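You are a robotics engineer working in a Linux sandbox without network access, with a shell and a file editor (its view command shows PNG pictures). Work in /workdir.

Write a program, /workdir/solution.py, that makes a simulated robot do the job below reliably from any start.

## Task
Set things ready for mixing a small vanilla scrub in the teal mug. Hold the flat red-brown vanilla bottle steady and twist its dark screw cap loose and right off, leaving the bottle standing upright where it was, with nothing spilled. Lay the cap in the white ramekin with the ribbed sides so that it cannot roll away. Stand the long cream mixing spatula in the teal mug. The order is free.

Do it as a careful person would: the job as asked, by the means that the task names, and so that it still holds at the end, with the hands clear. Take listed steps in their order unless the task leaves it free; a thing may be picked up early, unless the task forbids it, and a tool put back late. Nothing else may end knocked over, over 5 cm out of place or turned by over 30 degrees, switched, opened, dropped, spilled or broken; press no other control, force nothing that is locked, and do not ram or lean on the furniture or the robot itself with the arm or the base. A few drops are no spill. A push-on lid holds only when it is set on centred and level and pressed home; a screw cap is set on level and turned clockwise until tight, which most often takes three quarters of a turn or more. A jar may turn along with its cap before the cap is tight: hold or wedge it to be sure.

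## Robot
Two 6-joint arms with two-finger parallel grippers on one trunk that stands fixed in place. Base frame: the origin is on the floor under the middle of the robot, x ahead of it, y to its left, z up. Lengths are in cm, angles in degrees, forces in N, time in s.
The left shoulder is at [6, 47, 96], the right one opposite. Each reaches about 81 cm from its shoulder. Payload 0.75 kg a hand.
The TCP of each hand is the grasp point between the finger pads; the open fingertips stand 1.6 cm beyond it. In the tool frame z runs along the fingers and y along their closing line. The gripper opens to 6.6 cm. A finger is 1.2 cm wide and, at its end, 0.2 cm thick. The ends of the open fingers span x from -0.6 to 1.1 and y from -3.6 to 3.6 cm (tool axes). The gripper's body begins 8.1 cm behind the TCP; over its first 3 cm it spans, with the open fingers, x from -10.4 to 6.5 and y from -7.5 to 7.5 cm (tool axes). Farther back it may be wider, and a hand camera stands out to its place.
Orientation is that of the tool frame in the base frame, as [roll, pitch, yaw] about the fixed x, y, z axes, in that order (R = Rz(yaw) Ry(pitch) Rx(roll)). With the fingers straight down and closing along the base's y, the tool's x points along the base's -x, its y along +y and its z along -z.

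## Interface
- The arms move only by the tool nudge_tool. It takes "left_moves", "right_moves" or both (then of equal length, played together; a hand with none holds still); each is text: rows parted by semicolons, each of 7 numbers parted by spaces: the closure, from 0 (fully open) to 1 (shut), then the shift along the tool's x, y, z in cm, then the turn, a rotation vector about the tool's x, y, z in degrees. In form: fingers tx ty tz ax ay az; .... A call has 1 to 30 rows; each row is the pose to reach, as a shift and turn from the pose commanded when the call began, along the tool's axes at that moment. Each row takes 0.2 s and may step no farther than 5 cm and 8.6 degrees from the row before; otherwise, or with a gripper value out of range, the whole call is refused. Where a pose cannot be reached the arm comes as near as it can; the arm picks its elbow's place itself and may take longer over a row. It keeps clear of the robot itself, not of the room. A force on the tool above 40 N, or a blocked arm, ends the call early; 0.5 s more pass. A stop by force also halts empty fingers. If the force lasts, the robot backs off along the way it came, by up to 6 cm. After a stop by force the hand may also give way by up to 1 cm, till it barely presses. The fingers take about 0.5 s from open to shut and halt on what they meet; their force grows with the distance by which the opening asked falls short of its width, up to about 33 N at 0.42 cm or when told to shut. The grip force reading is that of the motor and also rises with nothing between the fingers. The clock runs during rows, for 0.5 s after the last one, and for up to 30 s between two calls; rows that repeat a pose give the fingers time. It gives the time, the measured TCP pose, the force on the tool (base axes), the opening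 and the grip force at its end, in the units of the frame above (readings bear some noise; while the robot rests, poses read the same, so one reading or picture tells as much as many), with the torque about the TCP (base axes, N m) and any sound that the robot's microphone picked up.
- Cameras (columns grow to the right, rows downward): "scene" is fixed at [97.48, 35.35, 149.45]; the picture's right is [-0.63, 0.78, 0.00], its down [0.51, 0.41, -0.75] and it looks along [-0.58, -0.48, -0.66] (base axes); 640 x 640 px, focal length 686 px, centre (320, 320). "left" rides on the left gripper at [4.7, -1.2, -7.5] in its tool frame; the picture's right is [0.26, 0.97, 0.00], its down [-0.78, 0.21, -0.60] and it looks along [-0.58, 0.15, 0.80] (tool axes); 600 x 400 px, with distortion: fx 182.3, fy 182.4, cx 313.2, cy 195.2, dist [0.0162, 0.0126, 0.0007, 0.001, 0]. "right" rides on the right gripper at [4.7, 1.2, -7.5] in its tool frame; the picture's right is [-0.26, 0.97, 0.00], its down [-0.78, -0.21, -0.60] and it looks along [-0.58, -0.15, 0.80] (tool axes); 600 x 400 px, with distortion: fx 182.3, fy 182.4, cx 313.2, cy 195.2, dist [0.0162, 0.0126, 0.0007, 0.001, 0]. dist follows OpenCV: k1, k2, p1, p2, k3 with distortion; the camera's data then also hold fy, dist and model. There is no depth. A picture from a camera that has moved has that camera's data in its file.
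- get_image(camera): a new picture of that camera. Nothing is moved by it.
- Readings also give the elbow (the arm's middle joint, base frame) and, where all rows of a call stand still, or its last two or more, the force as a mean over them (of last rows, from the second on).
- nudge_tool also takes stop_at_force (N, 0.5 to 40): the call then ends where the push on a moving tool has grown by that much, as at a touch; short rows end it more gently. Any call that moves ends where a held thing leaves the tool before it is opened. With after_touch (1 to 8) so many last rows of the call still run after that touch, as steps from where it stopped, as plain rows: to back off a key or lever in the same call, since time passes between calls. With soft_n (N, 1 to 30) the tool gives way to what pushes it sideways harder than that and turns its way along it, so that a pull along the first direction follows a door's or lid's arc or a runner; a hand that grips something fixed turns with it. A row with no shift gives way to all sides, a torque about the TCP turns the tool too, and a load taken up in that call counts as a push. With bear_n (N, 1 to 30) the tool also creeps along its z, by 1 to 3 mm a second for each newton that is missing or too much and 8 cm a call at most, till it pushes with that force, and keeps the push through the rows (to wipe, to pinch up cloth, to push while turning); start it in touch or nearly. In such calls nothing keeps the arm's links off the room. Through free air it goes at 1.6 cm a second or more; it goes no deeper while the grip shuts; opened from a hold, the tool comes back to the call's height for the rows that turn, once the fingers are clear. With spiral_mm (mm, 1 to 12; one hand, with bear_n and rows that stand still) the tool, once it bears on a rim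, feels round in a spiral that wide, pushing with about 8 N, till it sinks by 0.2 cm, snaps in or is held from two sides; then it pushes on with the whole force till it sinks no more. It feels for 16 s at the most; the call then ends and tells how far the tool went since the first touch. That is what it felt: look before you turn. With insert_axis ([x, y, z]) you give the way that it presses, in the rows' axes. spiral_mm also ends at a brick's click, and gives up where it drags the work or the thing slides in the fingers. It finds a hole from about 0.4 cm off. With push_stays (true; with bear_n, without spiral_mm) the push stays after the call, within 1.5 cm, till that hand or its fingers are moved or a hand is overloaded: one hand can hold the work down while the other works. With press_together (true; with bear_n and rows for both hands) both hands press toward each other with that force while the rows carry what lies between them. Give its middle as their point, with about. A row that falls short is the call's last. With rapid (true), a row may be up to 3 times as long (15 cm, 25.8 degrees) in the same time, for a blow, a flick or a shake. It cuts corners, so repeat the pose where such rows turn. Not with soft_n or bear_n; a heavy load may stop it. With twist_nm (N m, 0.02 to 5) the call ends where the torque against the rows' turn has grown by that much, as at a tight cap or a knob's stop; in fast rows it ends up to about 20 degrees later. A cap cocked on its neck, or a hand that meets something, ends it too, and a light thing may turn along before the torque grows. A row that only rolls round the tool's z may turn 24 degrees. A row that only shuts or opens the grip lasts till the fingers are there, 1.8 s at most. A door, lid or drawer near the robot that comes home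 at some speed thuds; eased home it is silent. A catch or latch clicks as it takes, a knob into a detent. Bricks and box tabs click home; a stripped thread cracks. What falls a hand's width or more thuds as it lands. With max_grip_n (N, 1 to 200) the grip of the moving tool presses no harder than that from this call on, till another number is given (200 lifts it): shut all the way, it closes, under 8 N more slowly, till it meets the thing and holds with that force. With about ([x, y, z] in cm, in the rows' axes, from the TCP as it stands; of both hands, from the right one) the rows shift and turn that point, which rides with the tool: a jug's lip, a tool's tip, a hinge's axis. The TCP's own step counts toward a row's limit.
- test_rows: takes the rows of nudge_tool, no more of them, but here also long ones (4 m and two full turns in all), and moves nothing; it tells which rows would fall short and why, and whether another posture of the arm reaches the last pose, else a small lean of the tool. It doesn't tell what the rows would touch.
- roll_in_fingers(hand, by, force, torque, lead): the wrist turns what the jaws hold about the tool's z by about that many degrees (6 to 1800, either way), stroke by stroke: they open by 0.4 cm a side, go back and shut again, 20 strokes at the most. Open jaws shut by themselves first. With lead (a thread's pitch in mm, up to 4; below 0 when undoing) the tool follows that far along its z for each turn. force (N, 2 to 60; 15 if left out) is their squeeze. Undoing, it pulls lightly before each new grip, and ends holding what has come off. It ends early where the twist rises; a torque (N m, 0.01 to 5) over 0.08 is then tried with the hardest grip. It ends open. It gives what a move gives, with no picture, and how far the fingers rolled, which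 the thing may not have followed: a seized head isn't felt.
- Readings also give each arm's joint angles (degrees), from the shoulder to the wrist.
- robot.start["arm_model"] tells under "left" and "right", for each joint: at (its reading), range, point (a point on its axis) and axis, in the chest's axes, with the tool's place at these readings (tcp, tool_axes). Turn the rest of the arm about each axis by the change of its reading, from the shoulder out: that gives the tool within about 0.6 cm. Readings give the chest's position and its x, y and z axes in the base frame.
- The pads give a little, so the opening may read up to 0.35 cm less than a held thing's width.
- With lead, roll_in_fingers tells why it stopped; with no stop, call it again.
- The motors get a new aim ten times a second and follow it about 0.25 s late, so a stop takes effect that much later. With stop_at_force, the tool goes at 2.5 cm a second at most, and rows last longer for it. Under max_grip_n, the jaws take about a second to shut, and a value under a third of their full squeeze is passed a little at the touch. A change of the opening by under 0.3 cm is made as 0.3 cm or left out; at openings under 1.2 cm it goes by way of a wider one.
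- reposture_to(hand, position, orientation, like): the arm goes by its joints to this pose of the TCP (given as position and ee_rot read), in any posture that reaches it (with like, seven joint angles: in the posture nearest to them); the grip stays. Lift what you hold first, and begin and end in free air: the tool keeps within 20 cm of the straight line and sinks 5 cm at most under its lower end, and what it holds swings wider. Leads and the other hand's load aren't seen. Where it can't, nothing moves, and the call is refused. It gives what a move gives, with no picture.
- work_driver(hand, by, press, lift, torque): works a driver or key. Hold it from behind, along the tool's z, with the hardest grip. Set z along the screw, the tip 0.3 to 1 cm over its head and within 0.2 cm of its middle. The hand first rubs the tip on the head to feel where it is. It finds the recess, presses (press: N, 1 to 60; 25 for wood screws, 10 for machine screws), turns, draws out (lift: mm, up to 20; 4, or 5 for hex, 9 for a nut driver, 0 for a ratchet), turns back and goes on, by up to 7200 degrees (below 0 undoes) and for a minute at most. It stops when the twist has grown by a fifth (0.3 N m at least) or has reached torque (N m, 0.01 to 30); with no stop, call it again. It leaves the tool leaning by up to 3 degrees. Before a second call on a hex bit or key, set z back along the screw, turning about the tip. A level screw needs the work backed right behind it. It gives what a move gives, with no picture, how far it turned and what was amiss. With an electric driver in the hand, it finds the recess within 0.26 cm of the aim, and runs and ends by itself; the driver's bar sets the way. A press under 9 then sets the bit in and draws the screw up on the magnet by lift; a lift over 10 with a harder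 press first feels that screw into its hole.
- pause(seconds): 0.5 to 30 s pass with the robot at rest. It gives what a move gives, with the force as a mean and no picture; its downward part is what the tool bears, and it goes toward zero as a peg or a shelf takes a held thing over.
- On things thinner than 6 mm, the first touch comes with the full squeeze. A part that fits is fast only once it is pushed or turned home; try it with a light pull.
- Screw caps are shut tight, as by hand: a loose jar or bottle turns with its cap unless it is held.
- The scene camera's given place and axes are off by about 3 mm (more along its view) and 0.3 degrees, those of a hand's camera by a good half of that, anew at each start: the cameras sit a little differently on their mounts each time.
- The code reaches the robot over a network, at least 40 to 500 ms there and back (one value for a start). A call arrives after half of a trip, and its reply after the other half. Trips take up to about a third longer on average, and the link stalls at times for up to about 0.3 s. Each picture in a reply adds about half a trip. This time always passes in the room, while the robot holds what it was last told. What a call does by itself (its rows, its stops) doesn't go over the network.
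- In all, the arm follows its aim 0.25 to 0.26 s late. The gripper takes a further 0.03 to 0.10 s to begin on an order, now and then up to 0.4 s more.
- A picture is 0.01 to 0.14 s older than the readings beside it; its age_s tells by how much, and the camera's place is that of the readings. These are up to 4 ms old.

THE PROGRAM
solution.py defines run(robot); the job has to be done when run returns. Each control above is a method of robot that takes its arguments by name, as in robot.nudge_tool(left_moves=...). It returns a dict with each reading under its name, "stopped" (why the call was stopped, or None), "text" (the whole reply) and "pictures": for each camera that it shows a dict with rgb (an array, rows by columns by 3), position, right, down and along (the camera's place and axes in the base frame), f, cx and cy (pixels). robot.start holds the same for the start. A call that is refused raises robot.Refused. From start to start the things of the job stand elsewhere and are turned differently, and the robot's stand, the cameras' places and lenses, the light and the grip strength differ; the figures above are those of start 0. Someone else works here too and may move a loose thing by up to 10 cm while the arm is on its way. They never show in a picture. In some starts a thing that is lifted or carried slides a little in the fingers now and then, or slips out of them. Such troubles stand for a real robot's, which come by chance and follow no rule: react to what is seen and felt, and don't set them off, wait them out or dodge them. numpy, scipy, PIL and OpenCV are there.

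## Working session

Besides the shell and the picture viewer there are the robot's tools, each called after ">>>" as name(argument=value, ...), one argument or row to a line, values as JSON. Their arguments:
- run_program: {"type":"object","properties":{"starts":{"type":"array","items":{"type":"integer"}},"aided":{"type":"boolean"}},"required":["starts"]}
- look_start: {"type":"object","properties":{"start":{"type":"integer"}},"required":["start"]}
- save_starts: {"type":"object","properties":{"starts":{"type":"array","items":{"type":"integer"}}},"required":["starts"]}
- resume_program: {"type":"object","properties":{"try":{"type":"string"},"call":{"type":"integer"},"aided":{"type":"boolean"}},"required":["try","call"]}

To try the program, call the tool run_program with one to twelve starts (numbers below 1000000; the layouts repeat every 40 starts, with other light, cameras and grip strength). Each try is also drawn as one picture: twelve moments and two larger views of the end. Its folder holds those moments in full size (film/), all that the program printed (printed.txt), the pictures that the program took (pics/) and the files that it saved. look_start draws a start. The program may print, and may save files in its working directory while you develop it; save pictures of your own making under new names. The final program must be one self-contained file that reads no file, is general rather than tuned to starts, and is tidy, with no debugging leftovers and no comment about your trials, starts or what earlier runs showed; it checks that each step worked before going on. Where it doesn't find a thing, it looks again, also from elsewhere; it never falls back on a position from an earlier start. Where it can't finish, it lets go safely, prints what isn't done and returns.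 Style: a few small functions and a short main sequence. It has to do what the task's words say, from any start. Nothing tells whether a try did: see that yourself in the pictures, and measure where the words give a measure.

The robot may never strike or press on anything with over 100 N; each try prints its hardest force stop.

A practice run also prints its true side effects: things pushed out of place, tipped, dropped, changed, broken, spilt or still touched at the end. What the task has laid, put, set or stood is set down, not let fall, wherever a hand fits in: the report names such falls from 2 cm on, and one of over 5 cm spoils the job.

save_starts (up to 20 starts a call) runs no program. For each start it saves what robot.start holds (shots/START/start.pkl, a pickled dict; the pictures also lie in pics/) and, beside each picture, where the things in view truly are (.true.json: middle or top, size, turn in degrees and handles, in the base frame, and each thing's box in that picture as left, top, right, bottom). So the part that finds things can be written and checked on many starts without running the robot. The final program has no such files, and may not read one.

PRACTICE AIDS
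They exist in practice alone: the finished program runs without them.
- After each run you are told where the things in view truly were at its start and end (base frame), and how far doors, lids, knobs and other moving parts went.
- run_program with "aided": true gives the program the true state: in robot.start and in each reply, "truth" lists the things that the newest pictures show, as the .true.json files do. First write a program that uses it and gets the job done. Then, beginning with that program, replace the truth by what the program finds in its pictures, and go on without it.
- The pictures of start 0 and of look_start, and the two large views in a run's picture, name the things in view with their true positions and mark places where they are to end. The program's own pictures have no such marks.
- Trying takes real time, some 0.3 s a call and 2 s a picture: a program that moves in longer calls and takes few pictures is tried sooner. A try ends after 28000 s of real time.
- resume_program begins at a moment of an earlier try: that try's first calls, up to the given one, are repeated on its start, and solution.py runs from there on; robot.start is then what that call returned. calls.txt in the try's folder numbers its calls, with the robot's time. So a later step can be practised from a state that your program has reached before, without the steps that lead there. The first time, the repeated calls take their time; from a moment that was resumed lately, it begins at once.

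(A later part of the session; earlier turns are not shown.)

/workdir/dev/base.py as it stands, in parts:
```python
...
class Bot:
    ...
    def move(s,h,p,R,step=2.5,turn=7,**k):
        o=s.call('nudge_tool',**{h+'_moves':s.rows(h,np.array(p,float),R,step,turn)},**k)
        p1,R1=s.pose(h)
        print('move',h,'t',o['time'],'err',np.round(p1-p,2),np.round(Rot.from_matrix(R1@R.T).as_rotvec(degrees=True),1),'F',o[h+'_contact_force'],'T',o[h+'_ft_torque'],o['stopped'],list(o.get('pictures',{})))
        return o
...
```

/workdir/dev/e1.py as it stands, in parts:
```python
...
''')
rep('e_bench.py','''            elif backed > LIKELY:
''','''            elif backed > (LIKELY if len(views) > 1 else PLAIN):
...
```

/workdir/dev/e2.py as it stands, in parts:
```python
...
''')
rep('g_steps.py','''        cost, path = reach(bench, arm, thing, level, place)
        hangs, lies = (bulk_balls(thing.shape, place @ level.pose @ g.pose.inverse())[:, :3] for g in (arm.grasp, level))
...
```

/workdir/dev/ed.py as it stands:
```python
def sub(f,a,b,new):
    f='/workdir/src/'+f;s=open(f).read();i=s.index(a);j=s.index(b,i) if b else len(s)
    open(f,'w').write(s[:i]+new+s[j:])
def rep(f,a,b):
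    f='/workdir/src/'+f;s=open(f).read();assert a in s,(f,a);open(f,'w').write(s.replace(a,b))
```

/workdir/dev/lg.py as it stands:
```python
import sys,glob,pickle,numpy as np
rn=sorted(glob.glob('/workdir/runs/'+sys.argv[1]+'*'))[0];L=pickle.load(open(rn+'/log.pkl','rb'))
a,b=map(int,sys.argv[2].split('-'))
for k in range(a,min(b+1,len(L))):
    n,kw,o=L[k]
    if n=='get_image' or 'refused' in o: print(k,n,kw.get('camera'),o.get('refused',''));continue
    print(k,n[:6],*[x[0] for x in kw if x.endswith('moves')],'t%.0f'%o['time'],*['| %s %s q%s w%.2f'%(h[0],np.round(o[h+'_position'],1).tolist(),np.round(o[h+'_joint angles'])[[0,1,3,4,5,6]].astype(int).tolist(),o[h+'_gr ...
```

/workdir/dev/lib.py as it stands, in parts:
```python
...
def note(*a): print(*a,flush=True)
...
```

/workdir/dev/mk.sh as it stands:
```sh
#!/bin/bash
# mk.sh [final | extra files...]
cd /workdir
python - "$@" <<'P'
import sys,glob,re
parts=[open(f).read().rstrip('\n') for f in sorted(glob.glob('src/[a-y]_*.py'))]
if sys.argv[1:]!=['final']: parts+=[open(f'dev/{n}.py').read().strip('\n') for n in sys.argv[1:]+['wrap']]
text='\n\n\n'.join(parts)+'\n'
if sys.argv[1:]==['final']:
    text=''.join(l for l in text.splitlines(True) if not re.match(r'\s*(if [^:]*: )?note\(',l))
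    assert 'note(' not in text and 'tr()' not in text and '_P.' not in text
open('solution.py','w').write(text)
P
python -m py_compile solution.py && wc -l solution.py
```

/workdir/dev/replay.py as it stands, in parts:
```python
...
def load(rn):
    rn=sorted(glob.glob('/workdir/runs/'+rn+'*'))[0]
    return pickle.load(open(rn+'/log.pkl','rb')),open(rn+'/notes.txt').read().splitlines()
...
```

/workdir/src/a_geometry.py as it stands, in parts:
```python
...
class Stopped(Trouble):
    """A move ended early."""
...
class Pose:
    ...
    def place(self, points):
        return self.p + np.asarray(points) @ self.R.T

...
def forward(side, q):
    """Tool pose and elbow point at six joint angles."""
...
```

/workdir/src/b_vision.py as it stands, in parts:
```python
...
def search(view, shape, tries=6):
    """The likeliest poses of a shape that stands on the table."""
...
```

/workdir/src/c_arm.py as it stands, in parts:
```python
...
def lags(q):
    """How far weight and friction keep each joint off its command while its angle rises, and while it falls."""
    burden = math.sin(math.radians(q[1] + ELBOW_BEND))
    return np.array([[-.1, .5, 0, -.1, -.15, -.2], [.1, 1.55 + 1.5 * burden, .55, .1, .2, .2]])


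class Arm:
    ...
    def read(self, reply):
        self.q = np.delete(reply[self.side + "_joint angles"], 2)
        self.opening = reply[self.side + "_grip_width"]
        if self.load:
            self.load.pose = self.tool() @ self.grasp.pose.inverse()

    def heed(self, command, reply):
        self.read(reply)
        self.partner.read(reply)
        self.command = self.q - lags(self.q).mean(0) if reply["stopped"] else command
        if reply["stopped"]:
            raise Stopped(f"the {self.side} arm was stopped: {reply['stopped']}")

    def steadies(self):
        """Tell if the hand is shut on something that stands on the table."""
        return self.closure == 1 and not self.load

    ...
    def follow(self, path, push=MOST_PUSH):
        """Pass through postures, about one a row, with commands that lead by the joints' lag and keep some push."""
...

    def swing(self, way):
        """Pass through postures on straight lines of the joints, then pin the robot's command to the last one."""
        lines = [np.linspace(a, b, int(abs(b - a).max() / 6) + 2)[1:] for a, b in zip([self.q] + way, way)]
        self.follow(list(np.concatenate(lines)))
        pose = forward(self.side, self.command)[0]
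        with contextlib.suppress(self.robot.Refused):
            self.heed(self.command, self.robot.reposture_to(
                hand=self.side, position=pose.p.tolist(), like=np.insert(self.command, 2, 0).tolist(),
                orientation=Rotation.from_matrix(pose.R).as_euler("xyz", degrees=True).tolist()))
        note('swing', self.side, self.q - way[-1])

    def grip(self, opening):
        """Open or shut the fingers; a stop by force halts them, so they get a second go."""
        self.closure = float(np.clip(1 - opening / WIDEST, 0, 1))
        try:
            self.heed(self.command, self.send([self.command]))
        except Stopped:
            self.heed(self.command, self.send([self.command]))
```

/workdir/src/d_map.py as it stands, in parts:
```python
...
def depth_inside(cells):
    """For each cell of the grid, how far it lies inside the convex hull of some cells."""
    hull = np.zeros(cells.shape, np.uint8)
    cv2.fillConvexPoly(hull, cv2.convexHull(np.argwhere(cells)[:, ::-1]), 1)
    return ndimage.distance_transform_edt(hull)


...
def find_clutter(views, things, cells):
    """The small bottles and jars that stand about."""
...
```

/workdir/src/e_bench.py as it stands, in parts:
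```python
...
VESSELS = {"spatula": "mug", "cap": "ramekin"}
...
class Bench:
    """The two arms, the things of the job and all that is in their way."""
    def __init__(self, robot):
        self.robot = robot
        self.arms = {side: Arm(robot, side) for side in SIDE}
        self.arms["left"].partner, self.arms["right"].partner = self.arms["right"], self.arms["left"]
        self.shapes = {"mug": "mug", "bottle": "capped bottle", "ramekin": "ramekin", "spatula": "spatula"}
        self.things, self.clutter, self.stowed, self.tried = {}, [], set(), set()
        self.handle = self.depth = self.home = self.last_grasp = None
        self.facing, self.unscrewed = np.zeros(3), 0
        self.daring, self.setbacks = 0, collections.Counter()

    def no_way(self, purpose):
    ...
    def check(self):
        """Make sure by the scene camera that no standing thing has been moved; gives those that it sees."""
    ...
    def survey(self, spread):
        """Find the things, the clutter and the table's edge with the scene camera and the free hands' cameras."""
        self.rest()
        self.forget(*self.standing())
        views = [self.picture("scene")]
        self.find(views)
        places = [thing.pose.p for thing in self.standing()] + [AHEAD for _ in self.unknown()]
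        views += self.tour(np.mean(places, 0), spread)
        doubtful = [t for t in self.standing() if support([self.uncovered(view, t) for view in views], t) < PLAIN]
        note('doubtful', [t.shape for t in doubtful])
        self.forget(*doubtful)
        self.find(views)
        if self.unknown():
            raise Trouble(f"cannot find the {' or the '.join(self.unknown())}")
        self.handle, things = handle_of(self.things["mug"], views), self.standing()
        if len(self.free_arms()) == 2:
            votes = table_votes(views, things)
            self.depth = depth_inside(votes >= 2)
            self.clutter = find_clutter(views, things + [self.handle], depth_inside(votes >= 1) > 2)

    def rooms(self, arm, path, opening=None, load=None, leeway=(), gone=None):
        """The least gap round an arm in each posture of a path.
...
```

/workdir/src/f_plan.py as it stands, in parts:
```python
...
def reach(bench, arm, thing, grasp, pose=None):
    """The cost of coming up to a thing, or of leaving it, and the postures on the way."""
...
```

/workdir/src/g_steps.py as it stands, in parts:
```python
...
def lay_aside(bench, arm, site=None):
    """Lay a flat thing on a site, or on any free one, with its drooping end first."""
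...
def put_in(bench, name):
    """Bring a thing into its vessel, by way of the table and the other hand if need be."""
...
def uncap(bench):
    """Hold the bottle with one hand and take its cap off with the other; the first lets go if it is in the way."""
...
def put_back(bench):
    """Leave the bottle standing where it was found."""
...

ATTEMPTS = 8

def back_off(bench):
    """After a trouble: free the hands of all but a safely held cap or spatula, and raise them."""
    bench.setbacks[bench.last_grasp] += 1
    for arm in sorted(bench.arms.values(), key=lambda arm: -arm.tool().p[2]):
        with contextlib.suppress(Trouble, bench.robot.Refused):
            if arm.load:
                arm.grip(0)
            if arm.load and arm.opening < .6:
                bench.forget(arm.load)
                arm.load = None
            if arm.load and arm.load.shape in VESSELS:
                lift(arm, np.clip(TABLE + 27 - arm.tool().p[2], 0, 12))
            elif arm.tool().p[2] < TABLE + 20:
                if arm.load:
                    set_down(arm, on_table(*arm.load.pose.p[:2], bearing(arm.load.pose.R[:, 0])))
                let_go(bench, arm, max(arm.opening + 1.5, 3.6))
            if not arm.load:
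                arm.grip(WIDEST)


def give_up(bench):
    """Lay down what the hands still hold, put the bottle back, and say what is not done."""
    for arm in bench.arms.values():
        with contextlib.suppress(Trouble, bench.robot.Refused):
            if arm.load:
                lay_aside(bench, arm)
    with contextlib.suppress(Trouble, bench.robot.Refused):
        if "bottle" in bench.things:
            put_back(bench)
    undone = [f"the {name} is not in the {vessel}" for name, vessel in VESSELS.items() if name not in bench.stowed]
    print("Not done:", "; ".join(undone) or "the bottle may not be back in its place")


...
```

View /workdir/runs/032_start100/film.png

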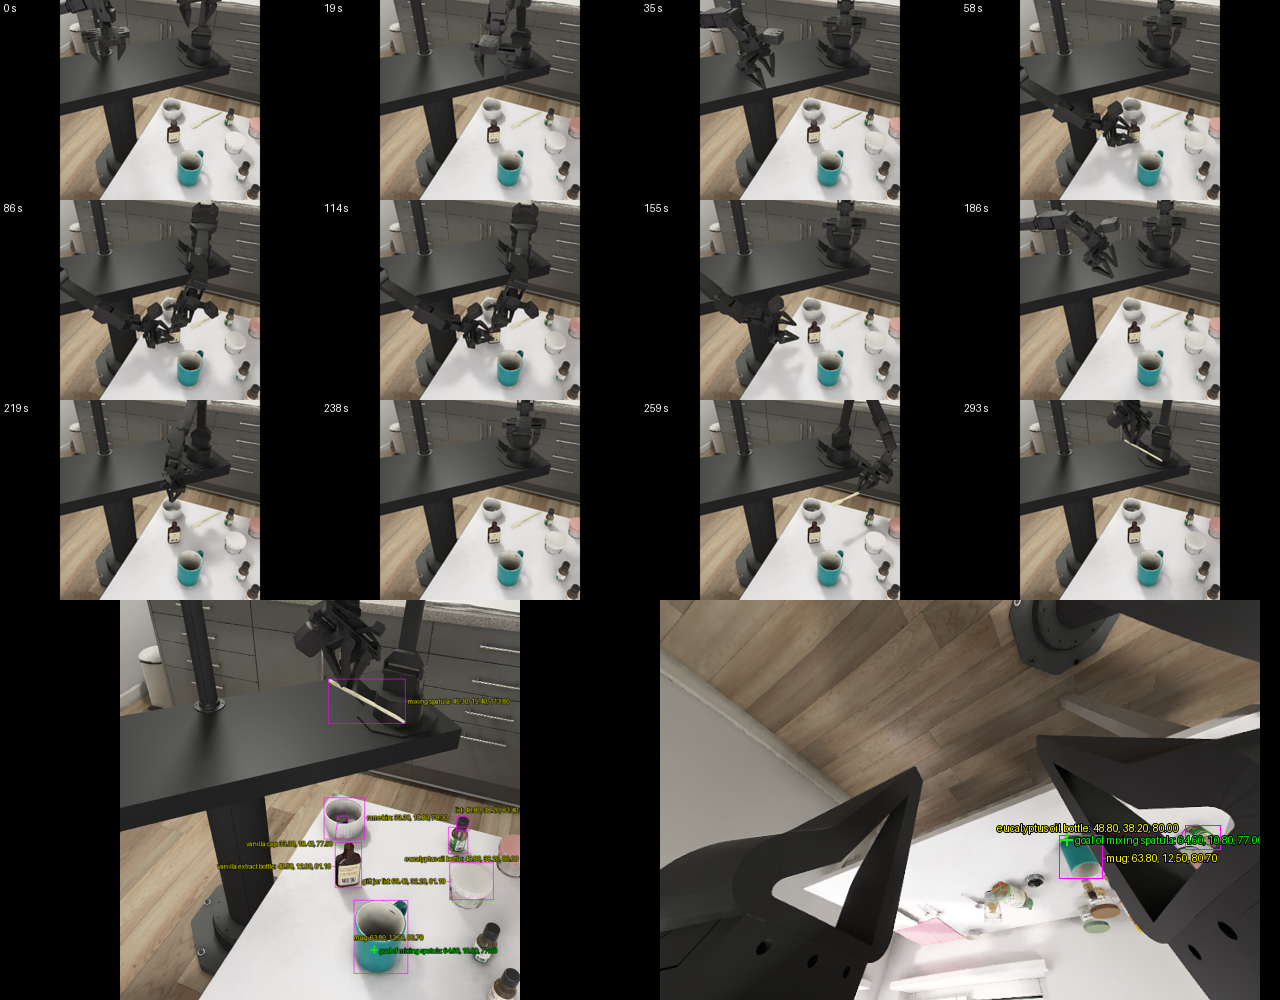

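```bash
cd /workdir/dev && python lg.py 032_start100 174-192 left; python - <<'E'
import pickle,numpy as np
L=pickle.load(open('/workdir/runs/032_start100/log.pkl','rb'))
for k in (181,182,183,189,191):
    n,kw,o=L[k];print(k,n,str(kw)[:2600]);print(o.get('text',o)[:900] if 'text' in o else o);print()
E
```

```text
174 nudge_ l t255 | l [41.7, 38.7, 77.5] q[-6, 27, 127, 70, 41, 37] w3.74 
175 nudge_ l t256 | l [41.7, 38.5, 77.5] q[-6, 27, 127, 70, 42, 37] w3.03 stopped in row 1 (left hand): the force on the tool passed its limit at 57 N (the readings are from after the stop); the commanded pose is now the measured one
176 nudge_ l t257 | l [41.6, 38.4, 77.4] q[-6, 27, 127, 69, 42, 37] w1.22 
177 nudge_ l t259 | l [41.2, 38.0, 89.5] q[-6, 8, 125, 52, 54, 62] w1.22 
178 get_image scene 
179 get_image left 
180 get_image right 
181 nudge_ l t266 | l [58.8, 41.6, 118.4] q[6, -4, 103, -5, 1, 50] w1.22 
182 nudge_ l t267 | l [58.9, 41.4, 118.8] q[6, -4, 102, -5, 1, 49] w1.22 
183 reposture_to None it found no way there; nothing moved
184 get_image scene 
185 get_image left 
186 get_image right 
187 get_image scene 
188 get_image left 
189 nudge_ l t269 | l [58.9, 41.3, 119.0] q[6, -4, 102, -5, 1, 49] w1.22 
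190 nudge_ r t270 | l [58.9, 41.3, 119.1] q[6, -4, 102, -5, 1, 49] w1.22 
191 nudge_tool None row 1 steps farther than a row can; nothing moved
192 nudge_ l t270 | l [58.8, 41.3, 119.2] q[6, -4, 102, -5, 1, 49] w1.22 
181 nudge_tool {'left_moves': '1.000 2.011 -0.546 -2.263 3.783 0.652 3.204;1.000 4.018 -0.829 -4.575 7.565 1.304 6.408;1.000 3.160 -2.231 -5.002 10.070 -4.584 11.106;1.000 2.627 -3.886 -5.720 13.112 -9.898 15.945;1.000 2.395 -5.675 -6.662 16.448 -14.932 20.986;1.000 2.502 -7.547 -7.803 20.049 -19.673 26.220;1.000 2.974 -9.445 -9.114 23.888 -24.110 31.636;1.000 3.352 -10.385 -9.822 25.887 -26.210 34.409;1.000 3.826 -11.310 -10.561 27.936 -28.231 37.225;1.000 4.395 -12.212 -11.325 30.029 -30.171 40.081;1.000 5.059 -13.082 -12.109 32.163 -32.029 42.979;1.000 5.815 -13.915 -12.909 34.334 -33.803 45.916;1.000 6.661 -14.703 -13.720 36.538 -35.494 48.893;1.000 7.594 -15.439 -14.538 38.771 -37.100 51.908;1.000 8.610 -16.117 -15.357 41.029 -38.620 54.962;1.000 9.704 -16.731 -16.172 43.308 -40.054 58.054;1.000 10.871 -17.276 -16.980 45.602 -41.401 61.183;1.000 12.104 -17.747 -17.775 47.908 -42.660 64.350;1.000 13.398 -18.139 -18.554 50.221 -43.831 67.554;1.000 14.745 -18.449 -19.311 52.537 -44.914 70.796;1.000 16.138 -18.675 -20.042 54.849 -45.907 74.075;1.000 17.569 -18.813 -20.745 57.153 -46.810 77.392;1.000 19.031 -18.862 -21.415 59.443 -47.624 80.746;1.000 20.516 -18.822 -22.048 61.714 -48.347 84.139;1.000 22.014 -18.692 -22.643 63.960 -48.979 87.570;1.000 23.518 -18.474 -23.195 66.174 -49.520 91.041;1.000 25.020 -18.168 -23.702 68.352 -49.970 94.551;1.000 26.511 -17.777 -24.163 70.484 -50.328 98.100;1.000 27.983 -17.303 -24.576 72.566 -50.595 101.691;1.000 27.983 -17.303 -24.576 72.566 -50.595 101.691'}
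time: 265.9
left_position: [58.82, 41.59, 118.42]
left_ee_rot: [-104.0, 44.9, -105.7]
left_contact_force: [0.2, 0.2, -7.1]
left_ft_torque: [0.15, 0.35, 0.01]
left_grip_width: 1.22
left_grip_force: 33.0
left_joint angles: [5.9, -4.2, 0.0, 102.8, -5.4, 1.3, 49.7]
left_elbow: [9.68, 46.6, 126.41]
left hand out of reach, approached as far as the arm can: row 24 (row 24: the arm can't take that pose from this posture; short by 1.3 cm and 3.0 degrees)
right_position: [32.6, -30.5, 107.28]
right_ee_rot: [180.0, 1.4, -148.4]
right_contact_force: [1.6, 1.6, 1.1]
right_ft_torque: [-0.1, 0.1, -0.01]
right_grip_width: 6.56
right_grip_force: 0.1
right_joint angles: [31.8, -9.7, 0.0, 98.4, 0.0, 90.0, 0.1]
right_elbow: [6.7, -46.59, 126.59]
left joints allow a turn about the tool's z of: [290.0, -220.0]
chest position: [-0.01, 0.0, 96.01]
chest axes: [[1.0, 0.0, 0.0], [0.0, 1.0, 0.0], [0.0, 0.0, 1.0]]


182 nudge_tool {'left_moves': '1.000 -0.546 -1.492 0.041 2.957 -0.775 2.674;1.000 -1.022 -2.994 0.015 5.921 -1.487 5.339;1.000 -1.427 -4.498 -0.075 8.888 -2.134 7.998;1.000 -1.760 -5.994 -0.229 11.854 -2.715 10.651;1.000 -2.208 -8.934 -0.718 17.766 -3.667 15.947;1.000 -2.375 -11.749 -1.430 23.625 -4.330 21.236;1.000 -2.274 -14.382 -2.337 29.397 -4.686 26.526;1.000 -1.928 -16.781 -3.407 35.046 -4.720 31.825;1.000 -1.367 -18.903 -4.603 40.539 -4.415 37.137;1.000 -0.627 -20.713 -5.888 45.837 -3.755 42.462;1.000 1.482 -19.614 -4.305 45.522 -1.179 41.479;1.000 3.653 -18.482 -2.835 45.192 1.389 40.484;1.000 5.883 -17.321 -1.480 44.846 3.950 39.476;1.000 8.391 -16.014 -0.129 44.448 6.750 38.356;1.000 10.956 -14.678 1.077 44.031 9.542 37.222;1.000 13.573 -13.315 2.133 43.595 12.324 36.073;1.000 16.234 -11.930 3.038 43.140 15.097 34.909;1.000 18.932 -10.525 3.790 42.667 17.860 33.731;1.000 21.661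 -9.104 4.385 42.174 20.614 32.539;1.000 24.413 -7.671 4.823 41.663 23.358 31.332;1.000 27.182 -6.230 5.103 41.133 26.092 30.111;1.000 29.960 -4.785 5.224 40.584 28.816 28.876;1.000 32.739 -3.338 5.185 40.017 31.531 27.626;1.000 32.739 -3.338 5.185 40.017 31.531 27.626'}
time: 266.7
left_position: [58.86, 41.42, 118.78]
left_ee_rot: [-103.3, 45.4, -105.5]
left_contact_force: [0.5, 0.3, -6.5]
left_ft_torque: [0.09, 0.31, 0.0]
left_grip_width: 1.22
left_grip_force: 32.7
left_joint angles: [6.1, -4.2, 0.0, 102.5, -5.4, 1.0, 49.2]
left_elbow: [9.68, 46.6, 126.41]
left hand out of reach, approached as far as the arm can: row 1 (row 1: the arm can't take that pose from this posture; short by 1.1 cm and 3.0 degrees)
right_position: [32.6, -30.5, 107.28]
right_ee_rot: [180.0, 1.4, -148.4]
right_contact_force: [1.4, 1.2, 0.2]
right_ft_torque: [-0.07, 0.14, -0.04]
right_grip_width: 6.56
right_grip_force: 0.2
right_joint angles: [31.8, -9.7, 0.0, 98.4, 0.0, 90.0, 0.1]
right_elbow: [6.7, -46.59, 126.59]
left joints allow a turn about the tool's z of: [280.0, -240.0]
chest position: [-0.01, 0.0, 96.01]
chest axes: [[1.0, 0.0, 0.0], [0.0, 1.0, 0.0], [0.0, 0.0, 1.0]]
s

183 reposture_to {'hand': 'left', 'position': [60.770592066045694, 16.536453955781287, 103.45556565861219], 'like': [16.27090544864479, 28.895325733193552, 0.0, 83.38609457750437, -86.02974821398125, -44.23551353474491, 71.03197227813418], 'orientation': [178.36025999523324, 76.8762379747558, 116.43634937366451]}
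{'refused': 'it found no way there; nothing moved'}

189 nudge_tool {'left_moves': '1.000 0.000 0.000 0.000 0.000 0.000 0.000'}
time: 268.7
left_position: [58.86, 41.32, 119.05]
left_ee_rot: [-102.9, 45.5, -105.3]
left_contact_force: [1.1, 1.1, -6.0]
left_mean force: [1.09, 0.55, -6.43]
left_ft_torque: [-0.04, 0.18, -0.01]
left_grip_width: 1.22
left_grip_force: 32.8
left_joint angles: [6.2, -4.2, 0.0, 102.3, -5.3, 1.0, 49.0]
left_elbow: [9.68, 46.6, 126.41]
right_position: [32.6, -30.5, 107.28]
right_ee_rot: [180.0, 1.4, -148.4]
right_contact_force: [2.0, 1.6, 0.7]
right_mean force: [1.31, 1.24, 1.53]
right_ft_torque: [-0.11, 0.16, -0.03]
right_grip_width: 6.56
right_grip_force: 0.0
right_joint angles: [31.8, -9.7, 0.0, 98.4, 0.0, 90.0, 0.1]
right_elbow: [6.7, -46.59, 126.59]
left joints allow a turn about the tool's z of: [280.0, -240.0]
chest position: [-0.01, 0.0, 96.01]
chest axes: [[1.0, 0.0, 0.0], [0.0, 1.0, 0.0], [0.0, 0.0, 1.0]]
stops so far: 1, the hardest at 57 N

191 nudge_tool {'left_moves': '1.000 -3.571 2.445 -1.947 -8.277 -5.096 -2.758;1.000 -6.558 4.681 -4.419 -16.220 -9.421 -6.265;1.000 -8.904 6.599 -7.257 -23.667 -12.980 -10.530;1.000 -10.595 8.107 -10.289 -30.453 -15.782 -15.540;1.000 -11.665 9.132 -13.340 -36.406 -17.848 -21.253;1.000 -12.189 9.626 -16.248 -41.358 -19.208 -27.598;1.000 -12.277 9.562 -18.879 -45.148 -19.902 -34.473;1.000 -12.065 8.933 -21.129 -47.632 -19.988 -41.741;1.000 -11.706 7.753 -22.941 -48.685 -19.535 -49.234;1.000 -11.807 5.873 -22.650 -48.607 -14.325 -47.935;1.000 -10.500 4.402 -21.705 -48.556 -7.468 -47.146;1.000 -9.217 2.788 -20.924 -48.091 -0.574 -46.115;1.000 -7.973 1.048 -20.316 -47.219 6.327 -44.852;1.000 -6.779 -0.803 -19.890 -45.949 13.209 -43.368;1.000 -5.650 -2.744 -19.653 -44.292 20.045 -41.673;1.000 -4.597 -4.758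 -19.609 -42.258 26.815 -39.782;1.000 -3.633 -6.823 -19.762 -39.862 33.497 -37.708;1.000 -2.768 -8.920 -20.109 -37.114 40.074 -35.465;1.000 -2.012 -11.026 -20.649 -34.029 46.530 -33.069;1.000 -1.376 -13.122 -21.375 -30.619 52.851 -30.537;1.000 -0.868 -15.187 -22.281 -26.899 59.024 -27.886;1.000 -0.495 -17.202 -23.355 -22.882 65.041 -25.132;1.000 -0.265 -19.149 -24.585 -18.581 70.893 -22.295;1.000 -0.265 -19.149 -24.585 -18.581 70.893 -22.295'}
{'refused': 'row 1 steps farther than a row can; nothing moved'}
```

```bash
cd /workdir/dev && cat > s9.py <<'E'
import pickle,glob,numpy as np,re
tot=cross=0
for rn in sorted(glob.glob('/workdir/runs/0[23]*')):
    if int(rn.split('/')[-1][:3])<24: continue
    try: L=pickle.load(open(rn+'/log.pkl','rb'))
    except Exception as e: continue
    last={h:np.array(L[0][2][h+'_joint angles']) for h in('left','right')};out=[]
    for k,(n,kw,o) in enumerate(L):
        if 'refused' in o: out.append('%d REF %s %s'%(k,n,o['refused'][:40]));continue
        if n=='get_image' or n=='start': continue
        m=re.search(r'.*out of reach.*',o['text'])
        if m: out.append('%d %s'%(k,m.group(0)[-110:]))
        for h in last:
            q=np.array(o[h+'_joint angles'])
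            if n=='nudge_tool' and q[5]*last[h][5]<0: cross+=1
            if n=='reposture_to' and kw['hand']==h:
                tot+=1;d=abs(q-last[h]).max()
                if d>6: out.append('%d pin moved %.0f'%(k,d))
            last[h]=q
    if out: print(rn.split('/')[-1],out,flush=True)
print(tot,cross)
E
python s9.py
```

```text
025_start47 ['107 REF reposture_to it found no way there; nothing moved', '151 each, approached as far as the arm can: row 24 (row 24: the arm is stretched; short by 2.3 cm and 5.0 degrees)', '152 pin moved 28']
025_start48 ["120  the arm can: row 18 (row 18: the arm can't take that pose from this posture; short by 0.5 cm and 2.0 degrees)", "121 as the arm can: row 1 (row 1: the arm can't take that pose from this posture; short by 2.5 cm and 7.0 degrees)", '122 pin moved 91']
032_start100 ["181  the arm can: row 24 (row 24: the arm can't take that pose from this posture; short by 1.3 cm and 3.0 degrees)", "182 as the arm can: row 1 (row 1: the arm can't take that pose from this posture; short by 1.1 cm and 3.0 degrees)", '183 REF reposture_to it found no way there; nothing moved', '191 REF nudge_tool row 1 steps farther than a row can; noth', '194 REF nudge_tool row 1 steps farther than a row can; noth', '197 REF nudge_tool row 1 steps farther than a row can; noth', '200 REF nudge_tool row 1 steps farther than a row can; noth', '203 REF nudge_tool row 1 steps farther than a row can; noth', '206 REF nudge_tool row 1 steps farther than a row can; noth', '211 REF reposture_to it found no way there; nothing moved', '212 REF nudge_tool row 8 steps farther than a row can; noth']
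2152 164
```

```bash
cd /workdir/dev && cat > e3.py <<'E'
from ed import *
sub('c_arm.py','    def heed(self, command, reply):','    def steadies','''    def heed(self, command, reply):
        """Take in the reply to a move. If that ended early, the robot's command is where the arm got to."""
        self.read(reply)
        self.partner.read(reply)
        fault = reply["stopped"] or ("out of reach" in reply["text"] and "a pose was out of reach")
        self.command = self.q - lags(self.q).mean(0) if fault else command
        if fault:
            raise Stopped(f"the {self.side} arm was stopped: {fault}")

''')
sub('c_arm.py','    def swing(self, way):','    def grip','''    def reposture(self, command):
        """Have the robot go to a command by its joints; tells if it did."""
        pose = forward(self.side, command)[0]
        try:
            self.heed(command, self.robot.reposture_to(
                hand=self.side, position=pose.p.tolist(), like=np.insert(command, 2, 0).tolist(),
                orientation=Rotation.from_matrix(pose.R).as_euler("xyz", degrees=True).tolist()))
        except self.robot.Refused:
            return False
        return True

    def swing(self, way):
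        """Pass through postures on straight lines of the joints, then pin the robot's command to the last one.

        Where the wrist is nearly straight, tool poses do not tell its joints where to go.
        """
        lines = [np.linspace(a, b, int(abs(b - a).max() / 6) + 2)[1:] for a, b in zip([self.q] + way, way)]
        for straight, group in itertools.groupby(np.concatenate(lines), lambda q: abs(q[4]) < 11):
            path = list(group)
            if not (straight and self.reposture(path[-1] - lags(path[-1]).mean(0))):
                self.follow(path)
            if straight: note('crossed', self.side, self.q - path[-1], len(path))
        self.reposture(self.command)
        note('swing', self.side, self.q - way[-1])

''')
rep('e_bench.py','''        self.daring, self.setbacks = 0, collections.Counter()
''','''        self.daring, self.setbacks, self.surveyed = 0, collections.Counter(), False
''')
rep('e_bench.py','''            self.clutter = find_clutter(views, things + [self.handle], depth_inside(votes >= 1) > 2)
''','''            self.clutter = find_clutter(views, things + [self.handle], depth_inside(votes >= 1) > 2)
        self.surveyed = True
''')
rep('g_steps.py','''    bench.setbacks[bench.last_grasp] += 1
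''','''    bench.setbacks[bench.last_grasp] += 1
    bench.surveyed = False
''')
rep('g_steps.py','ATTEMPTS = 8','ATTEMPTS = 7')
sub('g_steps.py','def give_up(bench):',None,'''def persist(bench, job):
    """Do a job; after a trouble, look round anew and go on from what is found. Tells if it got done."""
    for attempt in range(ATTEMPTS):
        try:
            if not bench.surveyed:
                bench.survey(spread=1 + attempt % 3 / 2)
            job(bench)
            return True
        except (Trouble, bench.robot.Refused) as trouble:
            print(f"Trouble: {trouble}")
            note('TROUBLE', trouble)
            back_off(bench)
    return False


def give_up(bench, name):
    """Lay down what the hands still hold, put the bottle back, and say what is not done."""
    for arm in bench.arms.values():
        with contextlib.suppress(Trouble, bench.robot.Refused):
            if arm.load:
                lay_aside(bench, arm)
    with contextlib.suppress(Trouble, bench.robot.Refused):
        if "bottle" in bench.things:
            put_back(bench)
    bench.shapes.pop(name, None)
    if name in bench.stowed:
        print("Not done: the bottle or a vessel may be out of its place.")
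    else:
        print(f"Not done: the {name} is not in the {VESSELS[name]}.")


def lay_cap(bench):
    uncap(bench)
    put_in(bench, "cap")
    put_back(bench)


def stand_spatula(bench):
    put_in(bench, "spatula")
    put_back(bench)
    bench.check()


def run(robot):
    bench = Bench(robot)
    for name, job in (("cap", lay_cap), ("spatula", stand_spatula)):
        if persist(bench, job):
            print(f"Done: the {name} is in the {VESSELS[name]}.")
        else:
            give_up(bench, name)
''')
E
python e3.py; cd .. && bash dev/mk.sh final && python dev/lint.py | grep -v "undefined top\|unused \[\]"; bash dev/mk.sh
```

```text
1745 solution.py
unused top []
attrs never read set()
big align 35
1838 solution.py
```

```bash
cd /workdir && grep -n "def persist\|def reposture\|_dropped" solution.py; tail -12 src/g_steps.py
```

```text
629:    def reposture(self, command):
1721:def persist(bench, job):
    put_in(bench, "spatula")
    put_back(bench)
    bench.check()


def run(robot):
    bench = Bench(robot)
    for name, job in (("cap", lay_cap), ("spatula", stand_spatula)):
        if persist(bench, job):
            print(f"Done: the {name} is in the {VESSELS[name]}.")
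        else:
            give_up(bench, name)
```

>>> run_program(
  starts=[100,98,99,101,105,106,107,110,111],
  aided=true,
)

```text
start 100: the program ran to its end; ended at 225 s after 159 calls; force stops 0; side effects: none; picture: runs/033_start100/film.png
truly, at the start (base frame, cm): vanilla extract bottle middle [48.4, 12.6, 81.1], turned -102.0 degrees; vanilla cap middle [48.4, 12.6, 85.8], turned -102.0 degrees; table ramekin top [33.3, 18.8, 76.8], turned -8.0 degrees; mixing spatula middle [42.8, 31.2, 76.2], turned -77.0 degrees; mug middle [63.8, 12.5, 80.7], turned 116.0 degrees; ramekin middle [33.3, 18.8, 78.3], turned -8.0 degrees; lid middle [48.8, 38.2, 83.4], turned -25.0 degrees; eucalyptus oil bottle middle [48.8, 38.2, 80.0], turned -25.0 degrees
truly, at the end (base frame, cm): vanilla extract bottle middle [48.1, 13.1, 81.1], turned -102.0 degrees; vanilla cap middle [34.7, 18.8, 77.5], turned -179.0 degrees; mixing spatula middle [63.4, 12.5, 83.9], turned -55.0 degrees; mug middle [63.8, 12.5, 80.7], turned 116.0 degrees; lid middle [48.8, 38.2, 83.4], turned -25.0 degrees; ramekin middle [33.3, 18.8, 78.3], turned -8.0 degrees; eucalyptus oil bottle middle [48.8, 38.2, 80.0], turned -25.0 degrees; gift jar lid middle [60.4, 32.2, 81.1], turned -45.0 degrees; gift jar lid middle [57.6, 45.6, 81.1], turned -5.0 degrees; small gift jar middle [60.4, 32.2, 78.8], turned -45.0 degrees; small gift jar middle [57.6, 45.6, 78.8], turned -5.0 degrees
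Done: the cap is in the ramekin.
Done: the spatula is in the mug.

start 98: the program ran to its end; ended at 245 s after 156 calls; force stops 0; side effects: none; picture: runs/033_start98/film.png
truly, at the start (base frame, cm): vanilla extract bottle middle [36.8, 0.8, 81.1], turned 8.0 degrees; vanilla cap middle [36.8, 0.8, 85.8], turned 8.0 degrees; table ramekin top [30.4, 9.1, 76.8], turned -11.0 degrees; mixing spatula middle [42.6, 19.5, 76.2], turned 137.0 degrees; mug middle [58.3, -1.8, 80.7], turned 155.0 degrees; lid middle [48.8, 24.1, 83.4], turned -25.0 degrees; ramekin middle [30.4, 9.1, 78.3], turned -11.0 degrees; eucalyptus oil bottle middle [48.8, 24.1, 80.0], turned -25.0 degrees; gift jar lid middle [57.6, 31.5, 81.1], turned -5.0 degrees; gift jar lid middle [60.5, 18.1, 81.1], turned -45.0 degrees; small gift jar middle [57.6, 31.5, 78.8], turned -5.0 degrees; small gift jar middle [60.5, 18.1, 78.8], turned -45.0 degrees
truly, at the end (base frame, cm): vanilla extract bottle middle [37.3, 0.8, 81.1], turned 8.0 degrees; vanilla cap middle [30.6, 8.8, 77.5], turned -71.0 degrees; table ramekin top [30.4, 9.1, 76.8], turned -11.0 degrees; mixing spatula middle [61.9, -3.1, 83.9], turned 167.0 degrees; mug middle [58.3, -1.8, 80.7], turned 155.0 degrees; lid middle [48.8, 24.1, 83.4], turned -25.0 degrees; eucalyptus oil bottle middle [48.8, 24.1, 80.0], turned -25.0 degrees; ramekin middle [30.4, 9.1, 78.3], turned -11.0 degrees; gift jar lid middle [60.5, 18.1, 81.1], turned -45.0 degrees
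truly, parts that move: dial turns from 0 (shut) to 355 (open) degrees: 0 at the start, 0 to 0 on the way, 0 at the end
Done: the cap is in the ramekin.
Done: the spatula is in the mug.

start 99: the program ran to its end; ended at 336 s after 210 calls; force stops 0; side effects: none; picture: runs/033_start99/film.png
truly, at the start (base frame, cm): vanilla extract bottle middle [56.2, 10.7, 81.1], turned 61.0 degrees; vanilla cap middle [56.2, 10.7, 85.8], turned 61.0 degrees; table ramekin top [34.0, 9.3, 76.8], turned -73.0 degrees; mixing spatula middle [44.9, 21.0, 76.2], turned 98.0 degrees; mug middle [59.6, -11.6, 80.7], turned 21.0 degrees; lid middle [48.8, 31.1, 83.4], turned -25.0 degrees; eucalyptus oil bottle middle [48.8, 31.1, 80.0], turned -25.0 degrees; gift jar lid middle [57.6, 38.6, 81.1], turned -5.0 degrees; gift jar lid middle [60.4, 25.1, 81.1], turned -45.0 degrees; ramekin middle [34.0, 9.3, 78.3], turned -73.0 degrees; small gift jar middle [57.6, 38.6, 78.8], turned -5.0 degrees; small gift jar middle [60.4, 25.1, 78.8], turned -45.0 degrees; lid middle [71.8, 20.2, 83.4], turned -60.0 degrees; dial middle [67.2, 49.5, 80.8], turned to 0.0 degrees (shut 0.0, open 355.0); kitchen timer middle [67.2, 49.5, 77.7], turned -20.0 degrees; white sugar tub lid middle [76.4, 37.5, 83.2], turned -51.0 degrees
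truly, at the end (base frame, cm): vanilla extract bottle middle [56.4, 10.7, 81.1], turned 62.0 degrees; vanilla cap middle [34.8, 8.4, 77.5], turned -77.0 degrees; table ramekin top [34.0, 9.3, 76.8], turned -73.0 degrees; mixing spatula middle [56.4, -10.9, 83.9], turned -41.0 degrees; mug middle [59.6, -11.6, 80.7], turned 21.0 degrees; lid middle [48.8, 31.1, 83.4], turned -25.0 degrees; eucalyptus oil bottle middle [48.8, 31.1, 80.0], turned -25.0 degrees; ramekin middle [34.0, 9.3, 78.3], turned -73.0 degrees; gift jar lid middle [57.6, 38.6, 81.1], turned -5.0 degrees; gift jar lid middle [60.4, 25.1, 81.1], turned -45.0 degrees; small gift jar middle [57.6, 38.6, 78.8], turned -5.0 degrees; small gift jar middle [60.4, 25.1, 78.8], turned -45.0 degrees
truly, parts that move: dial turns from 0 (shut) to 355 (open) degrees: 0 at the start, 0 to 0 on the way, 0 at the end
Done: the cap is in the ramekin.
Done: the spatula is in the mug.

start 101: the program ran to its end; ended at 357 s after 211 calls; force stops 0; side effects: none; picture: runs/033_start101/film.png
truly, at the start (base frame, cm): vanilla extract bottle middle [53.2, 6.4, 81.1], turned 51.0 degrees; vanilla cap middle [53.2, 6.4, 85.8], turned 51.0 degrees; table ramekin top [30.1, 4.7, 76.8], turned -53.0 degrees; mixing spatula middle [43.1, 15.7, 76.2], turned 130.0 degrees; mug middle [49.1, -13.8, 80.7], turned -138.0 degrees; lid middle [48.8, 24.0, 83.4], turned -25.0 degrees; eucalyptus oil bottle middle [48.8, 24.0, 80.0], turned -25.0 degrees; ramekin middle [30.1, 4.7, 78.3], turned -53.0 degrees; gift jar lid middle [57.6, 31.5, 81.1], turned -5.0 degrees; gift jar lid middle [60.5, 18.0, 81.1], turned -45.0 degrees; small gift jar middle [57.6, 31.5, 78.8], turned -5.0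 degrees; small gift jar middle [60.5, 18.0, 78.8], turned -45.0 degrees; lid middle [71.8, 13.1, 83.4], turned -60.0 degrees; dial middle [67.2, 42.4, 80.8], turned to 0.0 degrees (shut 0.0, open 355.0); tea tree oil bottle middle [71.8, 13.1, 80.0], turned -60.0 degrees
truly, at the end (base frame, cm): vanilla extract bottle middle [53.2, 6.1, 81.1], turned 51.0 degrees; vanilla cap middle [29.4, 4.4, 78.0], turned -91.0 degrees; table ramekin top [30.1, 4.5, 76.8], turned -53.0 degrees; mixing spatula middle [51.7, -14.1, 83.9], turned 129.0 degrees; mug middle [49.1, -13.8, 80.7], turned -138.0 degrees; lid middle [48.8, 24.0, 83.4], turned -25.0 degrees; eucalyptus oil bottle middle [48.8, 24.0, 80.0], turned -25.0 degrees; gift jar lid middle [57.6, 31.5, 81.1], turned -5.0 degrees; small gift jar middle [57.6, 31.5, 78.8], turned -5.0 degrees; ramekin middle [30.1, 4.5, 78.3], turned -53.0 degrees; gift jar lid middle [60.5, 18.0, 81.1], turned -45.0 degrees; small gift jar middle [60.5, 18.0, 78.8], turned -45.0 degrees
truly, parts that move: dial turns from 0 (shut) to 355 (open) degrees: 0 at the start, 0 to 0 on the way, 0 at the end
Done: the cap is in the ramekin.
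Done: the spatula is in the mug.

start 105: the program ran to its end; ended at 389 s after 196 calls; force stops 0; side effects: none; picture: runs/033_start105/film.png
truly, at the start (base frame, cm): vanilla extract bottle middle [48.4, 3.9, 81.1], turned -89.0 degrees; vanilla cap middle [48.4, 3.9, 85.8], turned -89.0 degrees; table ramekin top [38.2, -1.1, 76.8], turned -143.0 degrees; mixing spatula middle [59.8, 5.4, 76.2], turned 120.0 degrees; mug middle [52.3, -16.8, 80.7], turned -3.0 degrees; lid middle [48.8, 24.0, 83.4], turned -25.0 degrees; ramekin middle [38.2, -1.1, 78.3], turned -143.0 degrees; eucalyptus oil bottle middle [48.8, 24.0, 80.0], turned -25.0 degrees; gift jar lid middle [60.5, 18.0, 81.1], turned -45.0 degrees; small gift jar middle [60.5, 18.0, 78.8], turned -45.0 degrees; gift jar lid middle [57.6, 31.5, 81.1], turned -5.0 degrees; small gift jar middle [57.6, 31.5, 78.8], turned -5.0 degrees; lid middle [71.8, 13.1, 83.4], turned -60.0 degrees
truly, at the end (base frame, cm): vanilla extract bottle middle [48.6, 3.8, 81.1], turned -89.0 degrees; vanilla cap middle [38.4, -2.3, 77.5], turned -72.0 degrees; table ramekin top [38.2, -1.1, 76.8], turned -143.0 degrees; mixing spatula middle [52.2, -17.9, 83.9], turned 140.0 degrees; mug middle [52.3, -16.8, 80.7], turned -3.0 degrees; lid middle [48.8, 24.0, 83.4], turned -25.0 degrees; eucalyptus oil bottle middle [48.8, 24.0, 80.0], turned -25.0 degrees; gift jar lid middle [57.6, 31.5, 81.1], turned -5.0 degrees; small gift jar middle [57.6, 31.5, 78.8], turned -5.0 degrees; gift jar lid middle [60.5, 18.0, 81.1], turned -45.0 degrees; ramekin middle [38.2, -1.1, 78.3], turned -143.0 degrees; small gift jar middle [60.5, 18.0, 78.8], turned -45.0 degrees
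truly, parts that move: dial turns from 0 (shut) to 355 (open) degrees: 0 at the start, 0 to 0 on the way, 0 at the end
Done: the cap is in the ramekin.
Done: the spatula is in the mug.

start 106: the program ran to its end; ended at 556 s after 272 calls; force stops 1, the hardest at 48 N; side effects: none; picture: runs/033_start106/film.png
truly, at the start (base frame, cm): vanilla extract bottle middle [55.6, 2.9, 81.1], turned 94.0 degrees; vanilla cap middle [55.6, 2.9, 85.8], turned 94.0 degrees; table ramekin top [35.9, 6.3, 76.8], turned -27.0 degrees; mixing spatula middle [42.1, 18.0, 76.2], turned 102.0 degrees; mug middle [62.1, -9.1, 80.7], turned 163.0 degrees; lid middle [48.8, 24.0, 83.4], turned -25.0 degrees; eucalyptus oil bottle middle [48.8, 24.0, 80.0], turned -25.0 degrees; ramekin middle [35.9, 6.3, 78.3], turned -27.0 degrees; gift jar lid middle [57.6, 31.5, 81.1], turned -5.0 degrees; gift jar lid middle [60.5, 18.0, 81.1], turned -45.0 degrees; small gift jar middle [57.6, 31.5, 78.8], turned -5.0 degrees; small gift jar middle [60.5, 18.0, 78.8], turned -45.0 degrees; lid middle [71.8, 13.1, 83.4], turned -60.0 degrees; dial middle [67.2, 42.4, 80.8], turned to 0.0 degrees (shut 0.0, open 355.0)
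truly, at the end (base frame, cm): vanilla extract bottle middle [55.7, 3.0, 81.1], turned 95.0 degrees; vanilla cap middle [36.7, 6.5, 77.5], turned 112.0 degrees; table ramekin top [36.0, 6.1, 76.8], turned -26.0 degrees; mixing spatula middle [62.6, -11.3, 83.9], turned 56.0 degrees; mug middle [62.1, -9.1, 80.7], turned 163.0 degrees; lid middle [48.8, 24.0, 83.4], turned -25.0 degrees; eucalyptus oil bottle middle [48.8, 24.0, 80.0], turned -25.0 degrees; gift jar lid middle [57.6, 31.5, 81.1], turned -5.0 degrees; small gift jar middle [57.6, 31.5, 78.8], turned -5.0 degrees; ramekin middle [36.0, 6.1, 78.3], turned -26.0 degrees; gift jar lid middle [60.5, 18.0, 81.1], turned -45.0 degrees; small gift jar middle [60.5, 18.0, 78.8], turned -45.0 degrees
truly, parts that move: dial turns from 0 (shut) to 355 (open) degrees: 0 at the start, 0 to 0 on the way, 0 at the end
Done: the cap is in the ramekin.
Trouble: the spatula is no longer where it was
Done: the spatula is in the mug.

start 107: the program ran to its end; ended at 386 s after 211 calls; force stops 0; side effects: none; picture: runs/033_start107/film.png
truly, at the start (base frame, cm): vanilla extract bottle middle [56.7, 8.6, 81.1], turned 144.0 degrees; vanilla cap middle [56.7, 8.6, 85.8], turned 144.0 degrees; table ramekin top [32.0, 2.8, 76.8], turned -102.0 degrees; mixing spatula middle [52.1, 16.8, 76.2], turned 45.0 degrees; mug middle [41.6, -5.9, 80.7], turned 31.0 degrees; ramekin middle [32.0, 2.8, 78.3], turned -102.0 degrees; lid middle [48.8, 24.0, 83.4], turned -25.0 degrees; eucalyptus oil bottle middle [48.8, 24.0, 80.0], turned -25.0 degrees; gift jar lid middle [60.5, 18.0, 81.1], turned -45.0 degrees; gift jar lid middle [57.6, 31.5, 81.1], turned -5.0 degrees
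truly, at the end (base frame, cm): vanilla extract bottle middle [56.7, 8.7, 81.1], turned 143.0 degrees; vanilla cap middle [31.6, 2.5, 77.5], turned 105.0 degrees; table ramekin top [32.0, 2.8, 76.8], turned -102.0 degrees; mixing spatula middle [39.9, -4.9, 83.9], turned -83.0 degrees; mug middle [41.6, -5.9, 80.7], turned 32.0 degrees; lid middle [48.8, 24.0, 83.4], turned -25.0 degrees; eucalyptus oil bottle middle [48.8, 24.0, 80.0], turned -25.0 degrees; gift jar lid middle [57.6, 31.5, 81.1], turned -5.0 degrees; small gift jar middle [57.6, 31.5, 78.8], turned -5.0 degrees; gift jar lid middle [60.5, 18.0, 81.1], turned -45.0 degrees; ramekin middle [32.0, 2.8, 78.3], turned -102.0 degrees; small gift jar middle [60.5, 18.0, 78.8], turned -45.0 degrees
truly, parts that move: dial turns from 0 (shut) to 355 (open) degrees: 0 at the start, 0 to 0 on the way, 0 at the end
Trouble: cannot find the mug
Done: the cap is in the ramekin.
Done: the spatula is in the mug.

start 110: the program ran to its end; ended at 320 s after 184 calls; force stops 0; side effects: none; picture: runs/033_start110/film.png
truly, at the start (base frame, cm): vanilla extract bottle middle [33.6, 4.6, 81.1], turned 43.0 degrees; vanilla cap middle [33.6, 4.6, 85.8], turned 43.0 degrees; table ramekin top [24.7, 9.0, 76.8], turned 92.0 degrees; mixing spatula middle [42.3, 0.9, 76.2], turned 97.0 degrees; mug middle [31.7, -8.7, 80.7], turned -103.0 degrees; lid middle [51.5, 12.5, 83.4], turned -70.0 degrees; ramekin middle [24.7, 9.0, 78.3], turned 92.0 degrees; eucalyptus oil bottle middle [51.5, 12.5, 80.0], turned -70.0 degrees; lid middle [60.0, -11.5, 83.4], turned -105.0 degrees; gift jar lid middle [55.5, 0.0, 81.1], turned -90.0 degrees; tea tree oil bottle middle [60.0,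 -11.5, 80.0], turned -105.0 degrees; small gift jar middle [55.5, 0.0, 78.8], turned -90.0 degrees; lid middle [63.5, -18.5, 83.4], turned -80.0 degrees; gift jar lid middle [63.0, 11.5, 81.1], turned -50.0 degrees; lavender oil bottle middle [63.5, -18.5, 80.0], turned -80.0 degrees; small gift jar middle [63.0, 11.5, 78.8], turned -50.0 degrees
truly, at the end (base frame, cm): vanilla extract bottle middle [33.5, 4.4, 81.1], turned 44.0 degrees; vanilla cap middle [23.9, 9.9, 77.5], turned 144.0 degrees; table ramekin top [24.7, 9.0, 76.8], turned 91.0 degrees; mixing spatula middle [33.5, -5.6, 83.9], turned -139.0 degrees; mug middle [31.7, -8.7, 80.7], turned -103.0 degrees; lid middle [51.5, 12.5, 83.4], turned -70.0 degrees; ramekin middle [24.7, 9.0, 78.3], turned 91.0 degrees; eucalyptus oil bottle middle [51.5, 12.5, 80.0], turned -70.0 degrees; metal screw band middle [58.5, -35.1, 76.8], turned -60.0 degrees; flat metal lid middle [58.5, -35.2, 76.1], turned -76.0 degrees; lid middle [63.5, -18.5, 83.4], turned -80.0 degrees; lid middle [60.0, -11.5, 83.4], turned -105.0 degrees; honey bottle middle [61.6, -45.9, 78.8], turned -66.0 degrees; lavender oil bottle middle [63.5, -18.5, 80.0], turned -80.0 degrees; tea tree oil bottle middle [60.0, -11.5, 80.0], turned -105.0 degrees; gift jar lid middle [63.0, 11.5, 81.1], turned -50.0 degrees
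truly, parts that move: dial turns from 0 (shut) to 355 (open) degrees: 0 at the start, 0 to 0 on the way, 0 at the end
Done: the cap is in the ramekin.
Done: the spatula is in the mug.

start 111: the program ran to its end; ended at 426 s after 233 calls; force stops 0; side effects: none; picture: runs/033_start111/film.png
truly, at the start (base frame, cm): vanilla extract bottle middle [51.5, -2.6, 81.1], turned -149.0 degrees; vanilla cap middle [51.5, -2.6, 85.8], turned -149.0 degrees; table ramekin top [35.5, 9.2, 76.8], turned -110.0 degrees; mixing spatula middle [53.1, 11.7, 76.2], turned 157.0 degrees; mug middle [60.5, -16.3, 80.7], turned 136.0 degrees; ramekin middle [35.5, 9.2, 78.3], turned -110.0 degrees; lid middle [48.8, 24.0, 83.4], turned -25.0 degrees; eucalyptus oil bottle middle [48.8, 24.0, 80.0], turned -25.0 degrees; gift jar lid middle [60.5, 18.0, 81.1], turned -45.0 degrees; gift jar lid middle [57.6, 31.5, 81.1], turned -5.0 degrees; small gift jar middle [60.5, 18.0, 78.8], turned -45.0 degrees; small gift jar middle [57.6, 31.5, 78.8], turned -5.0 degrees; lid middle [71.8, 13.1, 83.4], turned -60.0 degrees
truly, at the end (base frame, cm): vanilla extract bottle middle [51.6, -2.9, 81.1], turned -149.0 degrees; vanilla cap middle [35.4, 9.8, 77.5], turned -172.0 degrees; table ramekin top [35.5, 9.2, 76.8], turned -110.0 degrees; mixing spatula middle [59.9, -18.1, 83.8], turned 19.0 degrees; mug middle [60.5, -16.3, 80.7], turned 136.0 degrees; lid middle [48.8, 24.0, 83.4], turned -25.0 degrees; eucalyptus oil bottle middle [48.8, 24.0, 80.0], turned -25.0 degrees; gift jar lid middle [57.6, 31.5, 81.1], turned -5.0 degrees; ramekin middle [35.5, 9.2, 78.3], turned -110.0 degrees; small gift jar middle [57.6, 31.5, 78.8], turned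 -5.0 degrees; gift jar lid middle [60.5, 18.0, 81.1], turned -45.0 degrees; small gift jar middle [60.5, 18.0, 78.8], turned -45.0 degrees
truly, parts that move: dial turns from 0 (shut) to 355 (open) degrees: 0 at the start, 0 to 0 on the way, 0 at the end
Done: the cap is in the ramekin.
Trouble: the spatula is no longer where it was
Done: the spatula is in the mug.
```

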